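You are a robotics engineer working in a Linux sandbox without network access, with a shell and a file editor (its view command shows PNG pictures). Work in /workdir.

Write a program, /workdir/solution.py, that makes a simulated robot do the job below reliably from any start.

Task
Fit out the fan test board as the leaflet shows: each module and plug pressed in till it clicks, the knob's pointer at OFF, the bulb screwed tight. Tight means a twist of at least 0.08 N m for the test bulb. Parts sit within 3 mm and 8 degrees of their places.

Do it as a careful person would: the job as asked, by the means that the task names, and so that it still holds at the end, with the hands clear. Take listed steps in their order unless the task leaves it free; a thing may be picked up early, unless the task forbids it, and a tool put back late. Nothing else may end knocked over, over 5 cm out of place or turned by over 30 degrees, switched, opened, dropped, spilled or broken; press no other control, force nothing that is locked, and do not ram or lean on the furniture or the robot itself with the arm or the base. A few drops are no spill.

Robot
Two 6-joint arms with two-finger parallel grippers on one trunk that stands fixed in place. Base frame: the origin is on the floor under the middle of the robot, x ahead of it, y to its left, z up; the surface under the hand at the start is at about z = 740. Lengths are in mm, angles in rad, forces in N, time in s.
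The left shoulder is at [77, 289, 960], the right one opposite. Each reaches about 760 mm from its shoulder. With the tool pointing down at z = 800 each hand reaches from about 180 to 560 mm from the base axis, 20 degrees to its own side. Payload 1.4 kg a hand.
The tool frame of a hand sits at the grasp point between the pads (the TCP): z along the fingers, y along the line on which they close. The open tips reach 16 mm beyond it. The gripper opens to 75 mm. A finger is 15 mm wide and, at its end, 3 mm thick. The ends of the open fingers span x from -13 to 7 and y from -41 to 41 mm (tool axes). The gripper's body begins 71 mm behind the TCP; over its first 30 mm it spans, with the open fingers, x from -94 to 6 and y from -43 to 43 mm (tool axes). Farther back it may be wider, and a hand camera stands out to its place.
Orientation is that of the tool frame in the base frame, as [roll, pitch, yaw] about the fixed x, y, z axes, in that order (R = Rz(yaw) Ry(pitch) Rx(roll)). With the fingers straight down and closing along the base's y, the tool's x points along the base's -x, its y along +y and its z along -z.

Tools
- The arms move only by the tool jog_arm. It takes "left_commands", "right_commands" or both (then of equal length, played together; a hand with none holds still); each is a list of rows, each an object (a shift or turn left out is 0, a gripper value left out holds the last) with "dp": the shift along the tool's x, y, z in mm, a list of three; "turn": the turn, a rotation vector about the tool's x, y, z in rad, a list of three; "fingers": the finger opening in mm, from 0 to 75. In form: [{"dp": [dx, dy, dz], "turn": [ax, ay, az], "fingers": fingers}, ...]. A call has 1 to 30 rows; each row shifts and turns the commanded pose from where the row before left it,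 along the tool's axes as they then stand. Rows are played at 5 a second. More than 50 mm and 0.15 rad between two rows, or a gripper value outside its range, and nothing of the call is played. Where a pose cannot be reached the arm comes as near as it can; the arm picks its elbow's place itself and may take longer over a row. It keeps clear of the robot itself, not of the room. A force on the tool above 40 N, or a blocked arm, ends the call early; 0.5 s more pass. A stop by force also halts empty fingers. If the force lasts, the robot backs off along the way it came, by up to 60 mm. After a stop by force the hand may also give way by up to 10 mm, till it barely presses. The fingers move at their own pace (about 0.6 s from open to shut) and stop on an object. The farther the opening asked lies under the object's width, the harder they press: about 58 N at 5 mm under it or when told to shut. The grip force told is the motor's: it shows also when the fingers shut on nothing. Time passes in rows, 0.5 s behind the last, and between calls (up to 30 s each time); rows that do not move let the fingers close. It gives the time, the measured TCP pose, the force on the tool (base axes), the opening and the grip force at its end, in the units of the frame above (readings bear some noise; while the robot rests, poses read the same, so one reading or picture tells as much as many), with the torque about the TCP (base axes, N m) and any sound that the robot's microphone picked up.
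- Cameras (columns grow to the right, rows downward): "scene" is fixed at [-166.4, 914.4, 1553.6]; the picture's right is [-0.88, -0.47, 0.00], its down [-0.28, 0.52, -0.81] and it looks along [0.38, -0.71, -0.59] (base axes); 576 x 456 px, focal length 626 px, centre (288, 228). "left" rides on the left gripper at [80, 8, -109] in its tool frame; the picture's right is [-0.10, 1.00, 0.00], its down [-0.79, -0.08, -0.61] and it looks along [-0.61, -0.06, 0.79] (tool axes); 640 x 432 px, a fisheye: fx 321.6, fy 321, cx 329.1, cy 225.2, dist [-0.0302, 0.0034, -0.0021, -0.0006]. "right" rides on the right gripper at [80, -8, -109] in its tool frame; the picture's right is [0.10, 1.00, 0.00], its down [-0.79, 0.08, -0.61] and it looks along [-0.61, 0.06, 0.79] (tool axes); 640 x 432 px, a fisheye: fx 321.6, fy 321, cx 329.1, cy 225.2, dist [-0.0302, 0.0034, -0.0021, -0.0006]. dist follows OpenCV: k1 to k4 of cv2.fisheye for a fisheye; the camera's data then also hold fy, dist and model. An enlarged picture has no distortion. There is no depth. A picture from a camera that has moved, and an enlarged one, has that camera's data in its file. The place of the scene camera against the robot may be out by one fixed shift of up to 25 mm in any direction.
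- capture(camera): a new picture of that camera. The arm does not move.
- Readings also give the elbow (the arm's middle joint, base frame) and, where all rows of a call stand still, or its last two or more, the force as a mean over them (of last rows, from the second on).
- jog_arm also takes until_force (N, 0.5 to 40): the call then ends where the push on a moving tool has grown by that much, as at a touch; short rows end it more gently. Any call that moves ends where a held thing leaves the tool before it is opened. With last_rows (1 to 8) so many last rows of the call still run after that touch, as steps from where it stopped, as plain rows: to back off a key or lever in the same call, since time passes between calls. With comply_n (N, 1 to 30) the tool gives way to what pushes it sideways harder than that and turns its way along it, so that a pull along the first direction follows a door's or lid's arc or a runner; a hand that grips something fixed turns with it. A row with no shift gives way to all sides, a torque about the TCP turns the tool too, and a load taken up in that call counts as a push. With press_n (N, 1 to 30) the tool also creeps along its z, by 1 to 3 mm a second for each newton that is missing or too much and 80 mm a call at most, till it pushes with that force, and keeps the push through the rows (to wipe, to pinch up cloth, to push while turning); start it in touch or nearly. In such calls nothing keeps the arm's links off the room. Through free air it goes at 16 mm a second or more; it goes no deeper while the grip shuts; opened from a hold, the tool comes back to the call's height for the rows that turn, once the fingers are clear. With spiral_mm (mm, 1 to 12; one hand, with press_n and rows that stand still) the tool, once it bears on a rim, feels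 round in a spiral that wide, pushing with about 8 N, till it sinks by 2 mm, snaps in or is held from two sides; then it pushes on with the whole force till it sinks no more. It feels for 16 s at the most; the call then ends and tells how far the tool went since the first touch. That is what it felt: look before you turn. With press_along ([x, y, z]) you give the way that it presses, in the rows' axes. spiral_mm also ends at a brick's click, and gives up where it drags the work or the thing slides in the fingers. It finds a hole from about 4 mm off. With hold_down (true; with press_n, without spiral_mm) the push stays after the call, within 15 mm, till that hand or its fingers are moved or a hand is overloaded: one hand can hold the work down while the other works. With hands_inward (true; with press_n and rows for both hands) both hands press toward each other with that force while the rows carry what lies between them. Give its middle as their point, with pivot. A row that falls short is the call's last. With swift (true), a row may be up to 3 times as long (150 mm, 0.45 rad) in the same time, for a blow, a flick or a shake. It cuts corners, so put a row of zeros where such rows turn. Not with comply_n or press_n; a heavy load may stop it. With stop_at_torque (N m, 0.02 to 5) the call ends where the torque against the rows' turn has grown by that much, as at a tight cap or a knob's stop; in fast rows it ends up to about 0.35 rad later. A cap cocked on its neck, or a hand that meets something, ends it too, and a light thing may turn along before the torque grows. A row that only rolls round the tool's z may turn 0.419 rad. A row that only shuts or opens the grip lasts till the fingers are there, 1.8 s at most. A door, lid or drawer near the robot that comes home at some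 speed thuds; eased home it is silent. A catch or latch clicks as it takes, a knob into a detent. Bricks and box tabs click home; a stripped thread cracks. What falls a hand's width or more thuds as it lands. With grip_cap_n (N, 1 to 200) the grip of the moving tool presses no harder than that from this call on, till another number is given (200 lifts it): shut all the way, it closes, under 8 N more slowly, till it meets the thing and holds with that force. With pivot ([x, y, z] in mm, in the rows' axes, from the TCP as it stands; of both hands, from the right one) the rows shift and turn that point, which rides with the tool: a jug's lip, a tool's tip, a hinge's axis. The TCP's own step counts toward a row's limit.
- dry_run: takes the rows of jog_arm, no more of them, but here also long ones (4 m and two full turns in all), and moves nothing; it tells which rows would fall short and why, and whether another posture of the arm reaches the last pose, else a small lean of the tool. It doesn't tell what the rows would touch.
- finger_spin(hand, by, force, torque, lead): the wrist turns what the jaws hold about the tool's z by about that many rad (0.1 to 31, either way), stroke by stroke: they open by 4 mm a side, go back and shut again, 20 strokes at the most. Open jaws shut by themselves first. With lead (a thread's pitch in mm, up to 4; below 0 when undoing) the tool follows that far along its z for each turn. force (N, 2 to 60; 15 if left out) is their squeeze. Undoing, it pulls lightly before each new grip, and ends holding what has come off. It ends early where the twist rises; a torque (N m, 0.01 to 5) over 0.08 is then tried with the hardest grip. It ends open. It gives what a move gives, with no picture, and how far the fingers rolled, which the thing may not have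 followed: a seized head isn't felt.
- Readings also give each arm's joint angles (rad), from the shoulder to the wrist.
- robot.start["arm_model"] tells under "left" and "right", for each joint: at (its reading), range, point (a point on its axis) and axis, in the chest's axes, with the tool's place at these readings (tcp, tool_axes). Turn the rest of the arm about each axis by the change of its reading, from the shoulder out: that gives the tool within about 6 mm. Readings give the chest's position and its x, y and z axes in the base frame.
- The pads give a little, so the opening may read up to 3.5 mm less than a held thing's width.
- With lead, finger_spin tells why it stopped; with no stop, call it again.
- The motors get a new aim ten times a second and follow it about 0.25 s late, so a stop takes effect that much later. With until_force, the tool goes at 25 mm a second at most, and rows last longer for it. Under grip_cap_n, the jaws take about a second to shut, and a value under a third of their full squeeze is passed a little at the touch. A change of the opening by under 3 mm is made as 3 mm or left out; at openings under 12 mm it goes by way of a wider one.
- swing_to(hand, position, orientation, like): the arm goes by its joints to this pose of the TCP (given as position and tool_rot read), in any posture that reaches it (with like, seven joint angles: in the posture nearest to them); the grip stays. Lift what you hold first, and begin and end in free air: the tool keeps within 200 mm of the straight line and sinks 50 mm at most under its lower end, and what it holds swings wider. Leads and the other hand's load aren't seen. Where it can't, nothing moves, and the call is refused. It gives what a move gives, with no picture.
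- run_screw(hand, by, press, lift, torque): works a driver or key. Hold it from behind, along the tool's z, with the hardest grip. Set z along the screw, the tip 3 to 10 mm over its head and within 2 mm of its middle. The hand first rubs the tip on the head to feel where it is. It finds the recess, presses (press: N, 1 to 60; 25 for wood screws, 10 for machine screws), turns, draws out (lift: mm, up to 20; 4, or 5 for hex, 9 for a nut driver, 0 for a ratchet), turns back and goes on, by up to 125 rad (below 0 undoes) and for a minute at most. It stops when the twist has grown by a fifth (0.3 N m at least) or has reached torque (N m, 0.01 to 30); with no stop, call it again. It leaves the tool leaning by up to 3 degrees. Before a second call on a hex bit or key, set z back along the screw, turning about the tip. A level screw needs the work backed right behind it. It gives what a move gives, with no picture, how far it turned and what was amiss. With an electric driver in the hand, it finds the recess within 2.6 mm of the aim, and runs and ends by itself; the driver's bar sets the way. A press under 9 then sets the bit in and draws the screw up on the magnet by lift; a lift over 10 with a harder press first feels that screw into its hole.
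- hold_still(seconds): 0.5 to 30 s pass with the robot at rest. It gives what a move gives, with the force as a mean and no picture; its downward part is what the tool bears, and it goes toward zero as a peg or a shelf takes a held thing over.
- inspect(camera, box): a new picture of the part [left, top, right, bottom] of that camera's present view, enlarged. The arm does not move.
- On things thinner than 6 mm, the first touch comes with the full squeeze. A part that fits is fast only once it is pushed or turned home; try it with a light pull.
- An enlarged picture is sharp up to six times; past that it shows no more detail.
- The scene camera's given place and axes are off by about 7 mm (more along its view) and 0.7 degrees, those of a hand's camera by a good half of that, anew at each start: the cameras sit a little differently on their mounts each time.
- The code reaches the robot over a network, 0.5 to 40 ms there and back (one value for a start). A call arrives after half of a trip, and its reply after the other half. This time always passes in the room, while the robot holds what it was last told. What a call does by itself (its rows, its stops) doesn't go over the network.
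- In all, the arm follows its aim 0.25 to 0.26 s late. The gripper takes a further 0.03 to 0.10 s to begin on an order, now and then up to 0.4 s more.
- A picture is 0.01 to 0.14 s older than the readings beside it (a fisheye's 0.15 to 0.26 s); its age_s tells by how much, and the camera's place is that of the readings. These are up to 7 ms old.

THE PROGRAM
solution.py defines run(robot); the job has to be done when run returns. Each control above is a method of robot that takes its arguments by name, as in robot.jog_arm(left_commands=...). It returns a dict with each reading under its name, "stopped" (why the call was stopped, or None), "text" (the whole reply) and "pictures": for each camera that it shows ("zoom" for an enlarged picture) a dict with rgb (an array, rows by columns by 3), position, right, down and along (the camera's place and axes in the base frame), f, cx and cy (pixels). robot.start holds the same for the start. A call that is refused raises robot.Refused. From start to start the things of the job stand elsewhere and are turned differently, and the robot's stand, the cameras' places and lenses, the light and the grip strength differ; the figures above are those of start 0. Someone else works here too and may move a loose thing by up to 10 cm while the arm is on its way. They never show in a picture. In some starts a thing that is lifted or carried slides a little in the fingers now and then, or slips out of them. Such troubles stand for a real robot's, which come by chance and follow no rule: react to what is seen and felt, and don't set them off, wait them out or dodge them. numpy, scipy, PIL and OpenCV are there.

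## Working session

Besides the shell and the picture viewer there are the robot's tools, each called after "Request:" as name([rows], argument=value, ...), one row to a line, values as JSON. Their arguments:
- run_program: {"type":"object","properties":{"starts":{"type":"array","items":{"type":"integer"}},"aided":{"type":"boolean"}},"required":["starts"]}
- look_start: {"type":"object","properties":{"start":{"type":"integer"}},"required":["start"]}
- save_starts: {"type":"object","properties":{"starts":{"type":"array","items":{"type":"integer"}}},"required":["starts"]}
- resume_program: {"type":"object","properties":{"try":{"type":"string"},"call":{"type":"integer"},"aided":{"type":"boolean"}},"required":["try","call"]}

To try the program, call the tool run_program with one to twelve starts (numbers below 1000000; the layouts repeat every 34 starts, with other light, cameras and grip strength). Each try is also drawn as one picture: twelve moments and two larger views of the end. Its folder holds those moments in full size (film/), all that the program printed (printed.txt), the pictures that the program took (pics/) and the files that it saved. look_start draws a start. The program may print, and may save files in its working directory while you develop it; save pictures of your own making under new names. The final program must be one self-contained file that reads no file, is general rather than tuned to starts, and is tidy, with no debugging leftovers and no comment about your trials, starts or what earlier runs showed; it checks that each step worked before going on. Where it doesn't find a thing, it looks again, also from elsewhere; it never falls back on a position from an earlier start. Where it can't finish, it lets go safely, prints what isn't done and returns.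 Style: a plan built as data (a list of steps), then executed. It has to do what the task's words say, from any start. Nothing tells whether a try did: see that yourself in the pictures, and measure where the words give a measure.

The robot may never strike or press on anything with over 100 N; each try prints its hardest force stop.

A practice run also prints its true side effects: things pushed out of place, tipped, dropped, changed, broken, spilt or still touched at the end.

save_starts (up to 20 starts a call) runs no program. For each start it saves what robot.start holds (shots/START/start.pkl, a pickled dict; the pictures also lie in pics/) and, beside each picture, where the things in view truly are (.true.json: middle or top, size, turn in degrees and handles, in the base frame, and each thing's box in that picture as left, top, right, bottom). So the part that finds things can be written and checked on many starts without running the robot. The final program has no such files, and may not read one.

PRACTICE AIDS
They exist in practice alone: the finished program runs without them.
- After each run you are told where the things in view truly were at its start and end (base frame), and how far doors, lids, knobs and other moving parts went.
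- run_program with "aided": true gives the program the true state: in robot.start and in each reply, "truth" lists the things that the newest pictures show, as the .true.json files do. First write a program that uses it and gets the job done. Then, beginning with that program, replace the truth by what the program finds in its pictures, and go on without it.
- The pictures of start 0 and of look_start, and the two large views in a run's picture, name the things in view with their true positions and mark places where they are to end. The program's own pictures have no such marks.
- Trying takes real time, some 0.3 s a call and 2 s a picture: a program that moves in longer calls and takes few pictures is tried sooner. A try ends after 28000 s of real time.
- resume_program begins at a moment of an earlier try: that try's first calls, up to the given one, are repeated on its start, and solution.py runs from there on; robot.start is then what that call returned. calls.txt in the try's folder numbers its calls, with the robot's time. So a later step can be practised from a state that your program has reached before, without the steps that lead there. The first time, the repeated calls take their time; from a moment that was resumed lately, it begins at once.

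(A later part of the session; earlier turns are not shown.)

```bash
cd /workdir && ls && wc -l src/*.py dev/*.py
```

```text
__pycache__
build.sh
dev
kin0.py
mont.py
pics
runs
shots
snap
snap.sh
solution.py
src
start0
tab.py
tmp
    14 src/00_head.py
    94 src/10_geom.py
   100 src/20_shapes.py
   105 src/25_catalogue.py
   129 src/30_vision.py
   116 src/35_kinematics.py
    50 src/40_hand.py
    59 src/45_room.py
   194 src/47_find.py
   176 src/50_arm.py
    44 src/55_grasp.py
    69 src/60_cell.py
    96 src/65_plan.py
    14 dev/a3.py
    11 dev/a3b.py
    15 dev/b1.py
    23 dev/b2.py
    57 dev/ba.py
    21 dev/c1.py
    13 dev/c2.py
    12 dev/d1.py
    18 dev/d2.py
    34 dev/d3.py
    12 dev/d4.py
    44 dev/dim.py
    33 dev/e1.py
    28 dev/e2.py
    26 dev/e3.py
    55 dev/e4.py
    20 dev/e5.py
    19 dev/e6.py
    18 dev/err.py
    35 dev/err2.py
    35 dev/err2b.py
    43 dev/err3.py
    43 dev/err3b.py
    50 dev/err4.py
    15 dev/err5.py
     7 dev/f1.py
    15 dev/f2.py
    17 dev/fake.py
    20 dev/g1.py
    22 dev/g2.py
     8 dev/h1.py
    18 dev/k1.py
    19 dev/k2.py
    17 dev/k3.py
    15 dev/k4.py
    64 dev/kin.py
    35 dev/lib.py
    22 dev/m1.py
    17 dev/o1.py
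    22 dev/o2.py
    14 dev/o3.py
    13 dev/o4.py
    20 dev/p1.py
    14 dev/p2.py
    20 dev/p3.py
    29 dev/p4.py
    20 dev/p5.py
    57 dev/quads.py
    30 dev/rect.py
    81 dev/t_survey.py
    17 dev/x1.py
  2573 total
```

```bash
cd /workdir && cat src/00_head.py src/10_geom.py src/20_shapes.py src/25_catalogue.py
```

```text
import math
from collections import namedtuple
from functools import cache, partial

import cv2
import numpy as np
from scipy.sparse.csgraph import dijkstra
from scipy.spatial import ConvexHull
from scipy.spatial.distance import cdist
from scipy.spatial.transform import Rotation

cv2.setNumThreads(1)
OPPONENT = np.array([[0.33, 0.34, 0.33], [1.2, -1.2, 0], [-0.7, -0.7, 1.4]], np.float32)

# ---------------------------------------------------------------- rigid motions, one or many at a time

def norm(v):
    return np.sqrt(np.square(v).sum(-1))


def unit(v):
    return v / np.maximum(norm(v)[..., None], 1e-12)


def about(axis, angle):
    R, i, j = np.zeros(np.shape(angle) + (3, 3)), (axis + 1) % 3, (axis + 2) % 3
    R[..., axis, axis] = 1
    R[..., i, i] = R[..., j, j] = np.cos(angle)
    R[..., j, i] = np.sin(angle)
    R[..., i, j] = -R[..., j, i]
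    return R


rx, ry, rz = (partial(about, axis) for axis in range(3))


def frame(R=np.eye(3), p=(0, 0, 0)):
    T = np.zeros(np.broadcast_shapes(np.shape(R)[:-2], np.shape(p)[:-1]) + (4, 4))
    T[..., :3, :3], T[..., :3, 3], T[..., 3, 3] = R, p, 1
    return T


def shift(x=0, y=0, z=0):
    return frame(p=np.stack(np.broadcast_arrays(x, y, z), -1))


def inv(T):
    R = T[..., :3, :3].swapaxes(-1, -2)
    return frame(R, -(R @ T[..., :3, 3:])[..., 0])


def apply(T, points):
    return np.asarray(points) @ T[..., :3, :3].swapaxes(-1, -2) + (T[..., :3, 3] if np.ndim(points) == 1 else T[..., None, :3, 3])


def turn(vector):
    return Rotation.from_rotvec(np.array(vector, float)).as_matrix()


def turn_of(R):
    return Rotation.from_matrix(np.array(R)).as_rotvec()


def twist(x):
    """The motion made of a shift x[:3] and a rotation vector x[3:]."""
    return frame(turn(x[..., 3:]), x[..., :3])


def twist_of(T):
    return np.concatenate([T[..., :3, 3], turn_of(T[..., :3, :3])], -1)


def offset(now, goal):
    """The shift and the turn, along the base's axes, from one pose to another."""
    return np.r_[goal[:3, 3] - now[:3, 3], turn_of(goal[:3, :3] @ now[:3, :3].T)]


def between(start, goal, shares):
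    step = np.multiply.outer(shares, offset(start, goal))
    return frame(turn(step[..., 3:]) @ start[:3, :3], start[:3, 3] + step[..., :3])


def adjoint(T):
    """Carries small twists from the frame T into the frame that T is given in."""
    R, (x, y, z) = T[:3, :3], T[:3, 3]
    A = np.zeros((6, 6))
    A[:3, :3] = A[3:, 3:] = R
    A[:3, 3:] = np.array([[0, -z, y], [z, 0, -x], [-y, x, 0]]) @ R
    return A


def stiffness(mm, degrees):
    """Information matrix of a pose that is known to so many mm and degrees along its axes."""
    return np.diag(1 / np.r_[np.broadcast_to(mm, 3), np.radians(np.broadcast_to(degrees, 3))] ** 2)


def wrap(a):
    return (a + np.pi) % (2 * np.pi) - np.pi


def heading(v):
    return np.arctan2(v[..., 1], v[..., 0])


def grid(*axes):
    return np.stack(np.meshgrid(*axes, indexing="ij"), -1).reshape(-1, len(axes)).astype(float)


# ---------------------------------------------------------------- shapes

def circle(r, x=0, y=0, n=24):
    a = np.arange(n) * 2 * np.pi / n
    return np.c_[x + r * np.cos(a), y + r * np.sin(a)]


def rounded(corners, r, inset=0):
    """Outline of a counter-clockwise polygon with corners rounded to radius r."""
    corners = np.asarray(corners, float)
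    along = unit(np.roll(corners, -1, 0) - corners)
    outward = np.c_[along[:, 1], -along[:, 0]]
    points = []
    for corner, a, b in zip(corners, np.roll(outward, 1, 0), outward):
        centre = corner - r * (a + b) / (1 + a @ b)
        points += [centre + (r - inset) * unit(a + t * (b - a)) for t in (0, 0.36, 0.64, 1)]
    return np.array(points)


def rect(w, d, x=0, y=0):
    return np.array([[-w, -d], [w, -d], [w, d], [-w, d]]) / 2 + [x, y]


def at(outline, z):
    return np.c_[outline, np.full(len(outline), z)]


def prism(outline, bottom, top):
    return [at(outline, bottom), at(outline, top)]


def lathe(profile, x=0, y=0, n=24):
    return [at(circle(r, x, y, n), z) for r, z in profile]


def pillow(corners, r, bottom, top, fillet):
    """A prism with rounded corners and filleted top and bottom edges."""
    steps = [(fillet * (1 - math.sin(a)), fillet * (1 - math.cos(a))) for a in np.linspace(0, np.pi / 2, 4)]
    return ([at(rounded(corners, r, i), bottom + h) for i, h in steps]
            + [at(rounded(corners, r, i), top - h) for i, h in steps[::-1]])


class Shape:
    """Convex solids, each lofted through rings, and outlines drawn on them, as sampled edges."""

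    def __init__(self, solids, marks=(), spacing=2.0):
        self.hulls, edges = [], []
        for rings in solids:
            a = np.array(rings, float)
            b = np.roll(a, -1, 1)
            sides = unit(np.cross(b[1:] - a[:-1], a[1:] - b[:-1]))
            ends = [sign * unit(np.cross(a[k], b[k]).sum(0)) for sign, k in ((-1, 0), (1, -1))]
            normals = np.vstack([sides.reshape(-1, 3), ends])
            self.hulls.append(np.c_[normals, (a.reshape(-1, 3) @ normals.T).max(0)])
            faces = np.concatenate([np.broadcast_to(ends[0], a[:1].shape), sides, np.broadcast_to(ends[1], a[:1].shape)])
            for p, q, m, n in ((a, b, faces[:-1], faces[1:]), (a[:-1], a[1:], sides, np.roll(sides, 1, 1))):
                edges.append(np.concatenate([p, q, m, n, (m * n).sum(-1, keepdims=True) < 0.78], -1).reshape(-1, 13))
        for ring, normal in marks:
            normal = np.broadcast_to(normal, ring.shape)
            sides = np.c_[ring, np.roll(ring, -1, 0), normal, normal, np.ones(len(ring))]
            edges.append(sides if len(ring) > 2 else sides[:1])
        edges = np.vstack(edges)
        length = np.linalg.norm(edges[:, 3:6] - edges[:, :3], axis=1)
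        count = np.ceil(length / spacing + 0.013).astype(int)
        owner = np.repeat(np.arange(len(edges)), count)
        t = ((np.arange(len(owner)) - (np.cumsum(count) - count)[owner] + 0.5) / count[owner])[:, None]
        edges = edges[owner]
        self.points = edges[:, :3] * (1 - t) + edges[:, 3:6] * t
        self.tangents = unit(edges[:, 3:6] - edges[:, :3])
        self.faces = edges[:, 6:9], edges[:, 9:12]
        self.sharp = edges[:, 12] > 0
        self.weights = (length / count)[owner]
        self.corners = np.vstack([np.vstack(rings) for rings in solids] or [ring for ring, _ in marks])
        self.low, self.high = self.corners.min(0), self.corners.max(0)
        self.centre = (self.low + self.high) / 2
        self.radius = np.linalg.norm(self.corners - self.centre, axis=1).max()

    def hides(self, points, eye, margin):
        """Which points lie behind the shape, grown by margin, as seen from eye."""
        hidden = np.zeros(len(points), bool)
        for hull in self.hulls:
            near = points @ hull[:, :3].T - hull[:, 3] - margin
            step = near - (hull[:, :3] @ eye - hull[:, 3] - margin)
            t = near / np.where(abs(step) < 1e-9, 1e-9, step)
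            hidden |= np.where(step > 0, t, 0).max(1, initial=0) < np.where(step > 0, 1, t).min(1, initial=1)
        return hidden

    def seen_from(self, eye):
        """Indices of the edge samples that show from eye, and which of them lie on the outline."""
        rays = eye - self.points
        a, b = ((face * rays).sum(1) > 0 for face in self.faces)
        index = np.flatnonzero((a != b) | (a & self.sharp))
        index = index[~self.hides(self.points[index], eye, -0.12)]
        return index, (a != b)[index]

    def distance(self, points):
        """A lower bound on each point's distance from the shape."""
        return np.min([(points @ hull[:, :3].T - hull[:, 3]).max(1) for hull in self.hulls], 0)


# ---------------------------------------------------------------- the board and its parts

TABLE, PLATE = 740.0, 780.0
UP = np.array([0.0, 0.0, 1.0])
BODY, CAP = 16.0, 27.0
WINDOWS = [(-104, 35, 48), (-24, 35, 74), (52, 35, 32), (116, 35, 48), (-116, -35, 26), (-80, -35, 30),
           (-44, -35, 26), (-4, -35, 26), (27, -35, 26), (58, -35, 26), (116, -35, 48)]
PLATE_OUTLINE = rect(292, 141, 8, -1)


def drawn(outline, z):
    return at(outline, z + 0.05), UP


def board_shape():
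    """The board, with x to the right and y to the back, and its origin on the plate."""
    marks = [drawn(rounded(PLATE_OUTLINE, 3), -0.05)]
    for x, y, width in WINDOWS:
        window = rect(width - 3.6, 40.4, x, y)
        marks.append(drawn(window, -0.05))
        for a, b in zip(at(window, -3), np.roll(at(window, -3), -1, 0)):
            marks.append((np.array([a + 4 * unit(b - a), b - 4 * unit(b - a)]), np.cross(UP, unit(b - a))))
    return Shape([], marks)


def module(width, solids=(), marks=()):
    body = [at(rect(width - 6.6, 37.4), 0), *prism(rect(width - 4, 40), 1.3, BODY + 0.2)]
    return Shape([body, prism(rounded(rect(width, 44), 2), BODY, CAP), *solids], marks, 1.5)


def pin(r, top, x, y):
    return lathe([(r - 0.9, 0), (r, 1.1), (r, top + 0.3)], x, y, 10)


def blade(y):
    return [at(rect(1, 6, 0, y), 0), *prism(rect(2, 7, 0, y), 0.8, 13.3)]


def holes(*places):
    return [drawn(circle(r, x, y, 12), CAP) for r, x, y in places]


def dome(r, z, rise, start=0.0):
    return [(r * math.cos(a), z + rise * math.sin(a)) for a in np.linspace(start, 1.42, 7)]


PLUG_OUTLINE = [(-19, -18), (19, -18), (19, 2), (8, 20), (-8, 20), (-19, 2)]
SHAPES = {
    "bulb holder": module(48, [lathe([(18, CAP - 0.2), (18, 45.7)], n=32)], [drawn(circle(13.3, n=32), 45.7)]),
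    "capacitor socket": module(74, marks=holes(*[(1.75, x, y) for x, y in grid([-19, 19], [-5, 5])])),
    "two-pin socket": module(32, marks=holes((2.25, 0, -8), (2.25, 0, 8))),
    "three-pin socket": module(48, marks=holes((3.75, 0, 11), (2.75, -9.5, -8), (2.75, 9.5, -8))),
    "main switch": module(26, [pillow(rect(15, 30), 2.05, 22, 31, 2)]),
    "fuse base": module(30, marks=[drawn(rect(2.6, 7.6, 0, y), CAP) for y in (-11, 11)]),
    "pilot lamp": module(26, [lathe([(7, CAP - 0.2)] + dome(7, 28.7, 3), n=20)]),
    "rocker switch": module(26, [pillow(rect(15, 30), 2.05, 22, 31, 2)]),
    "fan regulator": module(48, [lathe([(3, CAP - 0.2), (3, 37), (2, 38)], n=16)],
                            [drawn(rect(13, 6, x, 17.35), CAP) for x in (-14.5, 14.5)]),
    "bulb": Shape([lathe([(11.7, 0), (12.7, 1.5), (12.7, 17.2)]), lathe([(14.5, 17), (17.1, 40)]),
                   lathe([(11.2, 19), (20.6, 40.5)] + dome(22.6, 49.5, 22.6, -0.15))], spacing=1.5),
    "fuse carrier": Shape([pillow(rect(18, 38), 3.05, 13, 33, 3), blade(-11), blade(11)], spacing=1.2),
    "knob": Shape([lathe([(12, 0), (12.35, 19.2)])], [drawn(rect(2.2, 9.8, 0, 6.8), 19.2)], 1.2),
    "capacitor": Shape([lathe([(12, 12), (12, 52.2), (11.2, 53)], n=32), pin(1.5, 12, 0, -5), pin(1.5, 12, 0, 5)],
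                       [(at(circle(12.05, n=32), z), at(circle(1, n=32), 0)) for z in (41.4, 46.5)], 1.2),
    "neon tester": Shape([pillow(rect(22, 34), 4.05, 16.2, 38.2, 4), pin(2, 16.2, 0, -8), pin(2, 16.2, 0, 8),
                          lathe([(5, 38), (3, 41.2)], n=16)], spacing=1.2),
    "three-pin plug": Shape([pillow(PLUG_OUTLINE, 4, 16.3, 40, 1.5), pin(3.5, 16.3, 0, 11), pin(2.5, 16.3, -9.5, -8),
                             pin(2.5, 16.3, 9.5, -8)] + [lathe([(3, 39.8), (2, 42)], x, -7, 12) for x in (-10, 0, 10)],
                            spacing=1.2),
}
BOARD = board_shape()
BOARD_BOX = Shape([prism(rect(298, 147, 8, -1), TABLE - PLATE, 0)], spacing=20)
RACKS = {"long rack": ((285, -30), Shape([prism(rect(166, 55), 0, 24)], spacing=4)),
         "short rack": ((285, 60), Shape([prism(rect(150, 60), 0, 24)], spacing=4))}

# Each kind's colour (hue against the white plate, then brightness against the table), and the number of
# turns about its axis that leave it the same (0: any turn).
WHITE, CREAM, BLACK = (0.97, 0.99, 1.04, 1.45), (1.03, 1.02, 0.95, 1.33), (0.95, 0.98, 1.07, 0.45)
LOOKS = {"bulb holder": (BLACK, 2), "capacitor socket": ((0.57, 0.87, 1.56, 0.9), 2),
         "two-pin socket": ((0.93, 0.98, 1.09, 0.98), 2), "three-pin socket": (CREAM, 1),
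         "main switch": ((1.55, 0.71, 0.74, 0.72), 2), "fuse base": ((1.22, 0.91, 0.87, 0.57), 2),
         "pilot lamp": ((0.65, 1.46, 0.89, 0.72), 2), "rocker switch": (WHITE, 2), "fan regulator": (WHITE, 1),
         "bulb": (WHITE, 0), "fuse carrier": (CREAM, 2), "knob": (BLACK, 1), "capacitor": (WHITE, 2),
         "neon tester": ((1.55, 0.9, 0.55, 0.8), 2), "three-pin plug": ((1.36, 1.13, 0.51, 0.9), 1)}
TABLE_HUE = np.array([1.115, 1.02, 0.865])
ROUND = ("bulb", "knob", "capacitor")


@cache
def rests(kind):
    """The poses in which a part can lie on a level top with its middle over the origin; upright comes first."""
    shape, order = SHAPES[kind], LOOKS[kind][1]
    heart = shape.centre + {"bulb": -8, "capacitor": 5}.get(kind, 2) * UP
    planes = ConvexHull(shape.corners - heart).equations
    feet = -planes[:, :3] * planes[:, 3:]
    planes = planes[(feet @ planes[:, :3].T + planes[:, 3]).max(1) < 0.02]
    twins = rz(np.arange(0, 2 * np.pi, 0.1 if kind in ROUND else 2 * np.pi / order))
    downs = [-UP]
    for down in planes[np.argsort(-planes[:, 3]), :3]:
        if (twins @ down @ np.transpose(downs)).max() < 0.9:
            downs.append(down)
    turns = [ry(np.pi - math.acos(min(down[2], 1))) @ rz(-heading(down)) for down in downs[1:]]
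    return [frame(R, -np.r_[R[:2] @ shape.centre, (shape.corners @ R[2]).min()]) for R in [np.eye(3), *turns]]
```

```bash
cd /workdir && cat src/30_vision.py src/35_kinematics.py src/40_hand.py src/45_room.py
```

```text
# ---------------------------------------------------------------- fitting shapes to pictures

class View:
    """An undistorted picture with its camera's pose and the things that may hide part of it."""

    def __init__(self, picture, camera, covers=(), white=(1, 1, 1)):
        self.rgb, self.f, self.white = picture["rgb"], picture["f"], np.float32(white)
        self.middle = np.array([picture["cx"], picture["cy"]]) - 0.5
        self.size = np.array(self.rgb.shape[1::-1])
        self.camera, self.eye, self.covers = camera, camera[:3, 3], list(covers)
        self.levels, self.maps = {}, {}

    def level(self, k):
        """Brightness and two colour differences, at 1 / 2 ** k of the full size."""
        if k not in self.levels:
            if k:
                self.levels[k] = cv2.pyrDown(self.level(k - 1))
            else:
                smooth = cv2.GaussianBlur(self.rgb.astype(np.float32), (0, 0), 0.7)
                self.levels[k] = cv2.transform(smooth, OPPONENT)
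        return self.levels[k]

    def pixels(self, points):
        c = apply(inv(self.camera), points)
        return c[..., :2] / np.maximum(c[..., 2:], 1) * self.f + self.middle

    def ground(self, uv, z):
        """The points at the height z that show at these pixels."""
        rays = np.concatenate([(uv - self.middle) / self.f, np.ones_like(uv[..., :1])], -1) @ self.camera[:3, :3].T
        return self.eye + rays * ((z - self.eye[2]) / np.minimum(rays[..., 2:], -0.02))

    def shows(self, points, border=3, but=None):
        """Which points fall in the picture and are hidden by none of the covers."""
        uv = self.pixels(points)
        good = ((uv > border) & (uv < self.size - 1 - border)).all(1)
        for shape, pose, margin in self.covers:
            if pose is but or not good.any():
                continue
            back = inv(pose)
            local, origin = apply(back, points[good]), apply(back, self.eye)
            rays = local - origin
            t = np.clip(rays @ (shape.centre - origin) / (rays * rays).sum(1), 0, 1)
            near = np.linalg.norm(origin + t[:, None] * rays - shape.centre, axis=1) < shape.radius + margin
            if near.any():
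                good[np.flatnonzero(good)[near]] = ~shape.hides(local[near], origin, margin)
        return good

    def edges(self, shape, pose, most, but=None):
        """At most so many evenly spread edge samples of the shape that show, and the share that shows."""
        index, _ = shape.seen_from(apply(inv(pose), self.eye))
        if len(index) > most:
            total = np.cumsum(shape.weights[index])
            index = index[np.searchsorted(total, (np.arange(most) + 0.5) / most * total[-1])]
        good = self.shows(apply(pose, shape.points[index]), but=but)
        return index[good], good.mean() if len(good) else 0.0

    def lines(self, shape, pose, index):
        """Pixels and normals of edge samples, and how a twist of the shape moves them along the normals."""
        T = inv(self.camera) @ pose
        local = shape.points[index]
        c, d = apply(T, local), shape.tangents[index] @ T[:3, :3].T
        flat = c[:, :2] / c[:, 2:]
        along = unit(d[:, :2] - flat * d[:, 2:])
        normal = np.c_[-along[:, 1], along[:, 0]]
        pull = (np.c_[normal, -(normal * flat).sum(1)] * self.f / c[:, 2:]) @ T[:3, :3]
        return flat * self.f + self.middle, normal, np.c_[pull, np.cross(local, pull)]

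    def crossings(self, uv, normal, reach):
        """Offsets and strengths of the picture's edges across each line, within reach pixels."""
        k = int(np.clip(math.floor(math.log2(reach / 7)), 0, 3))
        step = 2 ** k * 0.7
        count = int(reach / step) + 2
        offsets = np.arange(-count, count + 1) * step
        along = np.c_[normal[:, 1], -normal[:, 0]] * 2 ** k * 1.3
        base = uv[:, None] + offsets[:, None] * normal[:, None]
        left, mid, right = (cv2.remap(self.level(k), ((base + s * along[:, None]) / 2 ** k).astype(np.float32), None,
                                      cv2.INTER_LINEAR, borderMode=cv2.BORDER_REPLICATE) for s in (-1, 0, 1))
        profile = (left + mid + right) / 3
        across = np.linalg.norm(profile[:, 2:] - profile[:, :-2], axis=2) / 1.4
        aslant = np.linalg.norm(left - right, axis=2)[:, 2:-2] / 2.6
        a, b, c = across[:, :-2], across[:, 1:-1], across[:, 2:]
        peak = (b > a) & (b >= c)
        fine = np.where(peak, 0.5 * (a - c) / np.minimum(a - 2 * b + c, -1e-9), 0)
        grain = 0.022 * (profile[:, 2:-2, 0] + 14)
        strength = peak * b ** 2 / (b ** 2 + 4 * aslant ** 2 + grain ** 2) * np.sqrt(b / (b.max(1, keepdims=True) + 1e-9))
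        return offsets[2:-2] + fine * step, strength


Fit = namedtuple("Fit", "pose score information shown")


def fit_shape(views, shape, pose, prior, reach, but=None, most=220, riders=()):
    """Refines a pose on the edges in the views, searching reach mm at first.

    prior is the information matrix of pose, in the shape's frame; riders are things that move with it.
    """
    members = [(shape, np.eye(4), but)] + [(t.shape, inv(pose) @ t.pose, t.pose) for t in riders]
    T, score, shown, information = pose, 0.0, 0.0, np.zeros((6, 6))
    for stage, span in enumerate([reach * 0.45 ** k for k in range(6) if reach * 0.45 ** k > 0.55] + [0.5, 0.5]):
        if stage % 2 == 0:
            samples = [[view.edges(s, T @ place, most if s is shape else 90, own) for s, place, own in members] for view in views]
            shown = max(sample[0][1] for sample in samples)
        rows = []
        for view, sample in zip(views, samples):
            lines = [view.lines(s, T @ place, index) for (s, place, _), (index, _) in zip(members, sample)]
            uv, normal = (np.vstack([line[k] for line in lines]) for k in (0, 1))
            if len(uv) >= 8:
                pixels = max(span * view.f / norm(apply(T, shape.centre) - view.eye), 2.2)
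                slopes = np.vstack([line[2] @ adjoint(inv(member[1])) for line, member in zip(lines, members)])
                rows.append((slopes, *view.crossings(uv, normal, pixels * 1.3), pixels / 2))
        if not rows:
            return Fit(T, 0.0, np.zeros((6, 6)), 0.0)
        x, away = np.zeros(6), twist_of(inv(pose) @ T)
        for _ in range(5):
            information, push, hits = np.zeros((6, 6)), np.zeros(6), []
            for slopes, offsets, strength, sigma in rows:
                w = strength * np.exp(-0.5 * ((offsets - (slopes @ x)[:, None]) / sigma) ** 2)
                total = w.sum(1)
                goal = (w * offsets).sum(1) / (total + 1e-9)
                weight = total / (total + 0.2) / (4 * sigma ** 2)
                information += slopes.T @ (slopes * weight[:, None])
                push += slopes.T @ (goal * weight)
                hits.append(w.max(1))
            x = np.linalg.solve(information + prior, push - prior @ away)
        T = T @ twist(x)
        score = float(np.concatenate(hits).mean())
    return Fit(T, score, information, shown)


# ---------------------------------------------------------------- the arms' geometry

SIDES = {"left": 1, "right": -1}
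DOWN = np.diag([-1.0, 1.0, -1.0])
JOINT_LOW = np.array([-2.5, -1.45, 0.5, -1.49, 0.1, -2.01])
JOINT_HIGH = np.array([2.9, 1.98, 2.95, 1.49, 3.04, 2.01])
FOREARM, FOREARM_RISE = math.hypot(245, 60), math.atan2(60, 245)
GEAR_PLAY = np.radians([0.17, 0.07, 0.03, 0.06, 0.12, 0.07])
GEAR_GIVE = np.radians([0, 0.05, 0, 0.31, 0.88, 0])


def chain(side, q):
    """The tool's pose, and a point and the axis of each joint, at the joint angles q."""
    R1 = rz(-side * q[..., 0])
    R2, R3, R4 = (R1 @ ry(q[..., 1:k + 2].sum(-1) - k * np.pi / 2) for k in range(3))
    R6 = R4 @ rx(side * (q[..., 4] - np.pi / 2)) @ rz(side * q[..., 5])
    p1 = np.broadcast_to([60, 300.0 * side, 960], R1.shape[:-1])
    p2 = p1 + 20 * R1[..., 0]
    p3 = p2 + 264 * R2[..., 2]
    p4 = p3 + R3 @ [245, 0, 60]
    p5 = p4 - 74 * R4[..., 2]
    axes = [-side * R1[..., 2], R1[..., 1], R1[..., 1], R1[..., 1], side * R4[..., 0], side * R6[..., 2]]
    return frame(R6 @ DOWN, p5 + R6 @ [-44, 0, -166.3]), np.stack([p1, p2, p3, p4, p5, p5], -2), np.stack(axes, -2)


def angles(side, T):
    """The joint angles, elbow up, that give the tool's pose T; NaN beyond the arm's length."""
    wrist = apply(T, [-44, 0, -166.3]) - [60, 300.0 * side, 960]
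    bearing = heading(wrist)
    R = rz(-bearing) @ T[..., :3, :3] @ DOWN
    pitch, roll = np.arctan2(R[..., 0, 2], R[..., 2, 2]), -np.arcsin(np.clip(R[..., 1, 2], -1, 1))
    spin = heading((rx(-roll) @ ry(-pitch) @ R)[..., 0])
    out, up = norm(wrist[..., :2]) - 20 + 74 * np.sin(pitch), wrist[..., 2] + 74 * np.cos(pitch)
    cosine = (out * out + up * up - 264 ** 2 - FOREARM ** 2) / (2 * 264 * FOREARM)
    bend = np.arccos(np.where(abs(cosine) < 1, cosine, np.nan))
    shoulder = np.arctan2(out, up) - np.arctan2(FOREARM * np.sin(bend), 264 + FOREARM * cosine)
    elbow = bend + FOREARM_RISE
    return np.stack([-side * bearing, shoulder, elbow, wrap(pitch - shoulder - elbow + np.pi), side * roll + np.pi / 2, side * spin], -1)


def jacobian(side, q, point=(0, 0, 0)):
    """How a point of the tool's frame shifts, and the tool turns, with each joint."""
    T, points, axes = chain(side, q)
    return np.concatenate([np.cross(axes, apply(T, point)[..., None, :] - points), axes], -1).swapaxes(-1, -2)


def load(side, q):
    """The torques (N m) of the arm's own weight."""
    T, points, axes = chain(side, q)
    weights = np.triu(np.tile([0, 1.4, 1.0, 0.47, 0.4, 0.8], (6, 1))) * 9.81e-3
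    centres = np.concatenate([(points[..., :-1, :] + points[..., 1:, :]) / 2, apply(T, [[-38, 0, -100]])], -2)
    moments = weights @ centres - weights.sum(1)[:, None] * points
    return axes[..., 1] * moments[..., 0] - axes[..., 0] * moments[..., 1]


def sag(side, q):
    """How far the gears give under that weight."""
    torque = load(side, q)
    return GEAR_GIVE * torque + np.radians([0, 0, 0, 0.11, 0, 0]) * np.tanh(torque / 0.05)


def pointing(position, yaw=0.0, tilt=0.0):
    """A tool pose with the fingers closing level, leaning by tilt from straight down towards yaw."""
    return frame(rz(yaw) @ ry(-tilt) @ DOWN, position)


class Calibration:
    """What lies between an arm's readings and the truth: joint zeros, camera mount and base."""

    SPREAD = np.r_[np.radians([1.5, 1, 1, 3, 1.5, 1.5]), 1.5, 1.5, 5, np.radians([0.3] * 3), 3, 3, 5, np.radians([0.4, 0.5])]

    def __init__(self, side, errors=np.zeros(17)):
        self.side, self.errors = side, errors
        right, along = unit(np.array([-0.0979 * side, 0.9952, 0])), unit(np.array([-0.6095, -0.06 * side, 0.7905]))
        down = unit(np.cross(along, right))
        self.mount = frame(np.c_[np.cross(down, along), down, along], [80, 8 * side, -109.3]) @ twist(errors[6:12])
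        shoulder = shift(60, 300 * side, 960)
        self.base = shoulder @ twist(np.r_[errors[12:16], errors[16] + math.radians(-1.2), 0]) @ inv(shoulder)

    def tool(self, q, play=0):
        return self.base @ chain(self.side, q + self.errors[:6] + GEAR_PLAY * play + sag(self.side, q))[0]

    def joints(self, T):
        """The joint readings at which the tool truly has the pose T; NaN out of reach."""
        q = angles(self.side, inv(self.base) @ T) - self.errors[:6]
        q = q - sag(self.side, q)
        return np.where(((q > JOINT_LOW) & (q < JOINT_HIGH)).all(-1, keepdims=True), q, np.nan)


Sighting = namedtuple("Sighting", "hand q play seen information")


def calibrate(sightings, board):
    """Fits both arms' errors and the level board's pose to sightings of the board."""
    def misfit(hand, errors, moved):
        model = Calibration(SIDES[hand], errors)
        q, play, seen = (np.array([s[k] for s in sightings if s.hand == hand]) for k in (1, 2, 3))
        return twist_of(inv(model.tool(q, play) @ model.mount @ seen) @ board @ frame(rz(moved[3]), moved[:3]))

    x, step, slop = np.zeros(38), 1e-5, np.radians([0.08, 0.04, 0.04, 0.04, 0.05, 0.05])
    spread = np.r_[Calibration.SPREAD, Calibration.SPREAD, 100, 100, 1e-3, 1]
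    for _ in range(5):
        normal, push = np.diag(1 / spread ** 2), -x / spread ** 2
        for k, hand in enumerate(SIDES):
            index = np.r_[np.arange(17) + 17 * k, 34:38]
            r = np.stack([misfit(hand, y[:17], y[17:]) for y in x[index] + np.vstack([np.zeros(21), np.eye(21) * step])], -1)
            for s, off, J in zip([s for s in sightings if s.hand == hand], r[..., 0], (r[..., 1:] - r[..., :1]) / step):
                W = np.linalg.inv(np.linalg.inv(s.information) + J[:, :6] * slop ** 2 @ J[:, :6].T)
                W = W / (1 + off @ W @ off / 12)
                normal[np.ix_(index, index)] += J.T @ W @ J
                push[index] -= J.T @ W @ off
        x = x + np.linalg.solve(normal, push)
    models = {hand: Calibration(side, x[17 * k:17 * k + 17]) for k, (hand, side) in enumerate(SIDES.items())}
    return models, board @ frame(rz(x[37]), x[34:37])


# ---------------------------------------------------------------- the hand's shape

FINGER = np.array([(16, -6.5, 2.8), (5, -17, 4.6), (-5, -26, 6.8), (-21, -41, 12), (-33, -53, 17), (-48, -93, 23), (-60, -93, 23)])


def finger_shape(sign):
    """A finger with its pad in the plane y = 0; FINGER lists z, its back edge's x and its thickness."""
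    rings = [at(rect(6.5 - back, thick, (6.5 + back) / 2, sign * thick / 2), z) for z, back, thick in FINGER[::-1]]
    return Shape([rings[k:k + 2] for k in range(len(rings) - 1)], spacing=20)


def finger_points():
    points = []
    for z in (16, 12, 8, 3, -3, -10, -18, -27, -37, -48, -60):
        back, thick = (np.interp(-z, -FINGER[:, 0], FINGER[:, k]) for k in (1, 2))
        points.append(grid(np.linspace(back, 6.5, 3 + int((6.5 - back) / 18)), [0, thick], [z]))
    return np.vstack(points)


FINGER_SHAPES = {sign: finger_shape(sign) for sign in (-1, 1)}
FINGER_POINTS = finger_points()
PALM = Shape([prism(rect(101, 110, -44, 0), -90, -52), lathe([(31, -200), (31, -88)], -44, 0, 8)], spacing=1e4)
HAND_BALLS = np.array([*np.c_[grid([-82, -56, -30, -4], [-32, 0, 32], [-76]), np.full(12, 15)], (-80, 0, -98, 20),
                       *[(-44, 0, z, 31) for z in (-105, -135, -166)],
                       *[(x, 8, -119, 7) for x in range(-5, 80, 12)], (87, 8, -118, 18)], float)
LINK_RADII = np.array([42, 42, 42, 42, 45, 45, 45, 48, 55, 48, 48])


def hand_balls(T, gap, side):
    """Centres and radii of balls that cover the fingers and the hand with its camera."""
    across = np.multiply.outer(gap, [[0, 0.5, 0]])
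    fingers = np.concatenate([FINGER_POINTS + across, FINGER_POINTS * [1, -1, 1] - across], -2)
    centres = np.concatenate([apply(T, fingers), apply(T, HAND_BALLS[:, :3] * [1, side, 1])], -2)
    return centres, np.r_[np.zeros(2 * len(FINGER_POINTS)), HAND_BALLS[:, 3]]


def arm_balls(model, q, gap):
    """The same for the hand and the whole arm."""
    T, points, axes = chain(model.side, q + model.errors[:6] + sag(model.side, q))
    hand, radii = hand_balls(T, gap, model.side)
    shoulder, elbow, wrist, neck = (points[..., k, :] for k in (1, 2, 3, 4))
    links = [neck + model.side * s * axes[..., 4, :] for s in (45, 72)] + [(neck + wrist) / 2]
    links += [wrist + s / 5 * (elbow - wrist) for s in range(6)] + [elbow + s * (shoulder - elbow) for s in (0.3, 0.6)]
    return apply(model.base, np.concatenate([hand, np.stack(links, -2)], -2)), np.r_[radii, LINK_RADII]


def finger_covers(T, gap, margin):
    return [(PALM, T, margin)] + [(shape, T @ shift(y=sign * gap / 2), margin) for sign, shape in FINGER_SHAPES.items()]


# ---------------------------------------------------------------- what is in the way

class Thing:
    """A part or a piece of furniture; pad is the room that is left round it beyond the usual."""

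    def __init__(self, kind, pose, shape=None, pad=0.0):
        self.kind, self.pose, self.shape, self.pad = kind, pose, shape or SHAPES[kind], pad

    @property
    def middle(self):
        return apply(self.pose, self.shape.centre)


def block(x, y, z):
    return Shape([prism(rect(x[1] - x[0], y[1] - y[0], sum(x) / 2, sum(y) / 2), *z)], spacing=1e4)


BEAM = Thing("beam", np.eye(4), block((-200, 142), (-520, 520), (700, 893)), 10)
LEAFLET = Shape([[np.c_[np.full(3, x), [(150, 0), (340, 0), (315, 252)]] for x in (-208, 212)]], spacing=1e4)
NEIGHBOURS = [((-900, -428), (-200, 140), (0, 60)), ((-900, -445), (140, 380), (0, 260)), ((-430, -366), (-82, -4), (0, 40)),
              ((-423, -359), (48, 112), (0, 47)), ((-405, -377), (66, 94), (0, 142)), ((-400, -357), (-155, -129), (0, 20))]
TABLE_LOW, TABLE_HIGH = np.array([-420, -255]), np.array([520, 380])


def furniture(board):
    """The work place that the board is screwed to, with the next work place to its left."""
    bench = board @ shift(z=TABLE - PLATE)
    return [BEAM, Thing("table", bench, block((-1000, 560), (-262, 420), (-50, 0))),
            Thing("wall", bench, block((TABLE_HIGH[0], 900), (-1000, 600), (-50, 900)), 2),
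            Thing("leaflet", bench, LEAFLET, 4), Thing("board", board, BOARD_BOX),
            Thing("brackets", bench, block((-162, 178), (-12, 12), (0, 7))),
            *[Thing("neighbour", bench, block(*box), 3) for box in NEIGHBOURS]]


def clearance(centres, radii, things, far=40.0):
    """For each set of balls, how near it comes to the things; far at the most."""
    flat = centres.reshape(-1, 3)
    radii = np.broadcast_to(radii, centres.shape[:-1]).ravel()
    gaps = np.full(len(flat), far)
    for thing in things:
        shape = thing.shape
        index = np.flatnonzero(norm(flat - thing.middle) < shape.radius + radii + far + thing.pad)
        local = apply(inv(thing.pose), flat[index])
        rough = norm(np.maximum(abs(local - shape.centre) - (shape.high - shape.centre), 0)) - radii[index] - thing.pad
        near = rough < gaps[index]
        if near.any():
            index = index[near]
            fine = shape.distance(local[near]) - radii[index] - thing.pad
            gaps[index] = np.minimum(gaps[index], np.where(rough[near] > -radii[index] - thing.pad, np.maximum(fine, rough[near]), fine))
    return gaps.reshape(centres.shape[:-1]).min(-1)


def apart(centres, radii, other_centres, other_radii):
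    """For each set of balls, how near it comes to another set; only every few of the fingers' points count."""
    mine, theirs = ((r > 0) | (np.arange(len(r)) % 7 == 0) for r in (radii, other_radii))
    distances = cdist(centres[..., mine, :].reshape(-1, 3), other_centres[theirs]) - np.maximum(other_radii[theirs], 8)
    return (distances.min(1).reshape(*centres.shape[:-2], -1) - np.maximum(radii[mine], 8)).min(-1)
```

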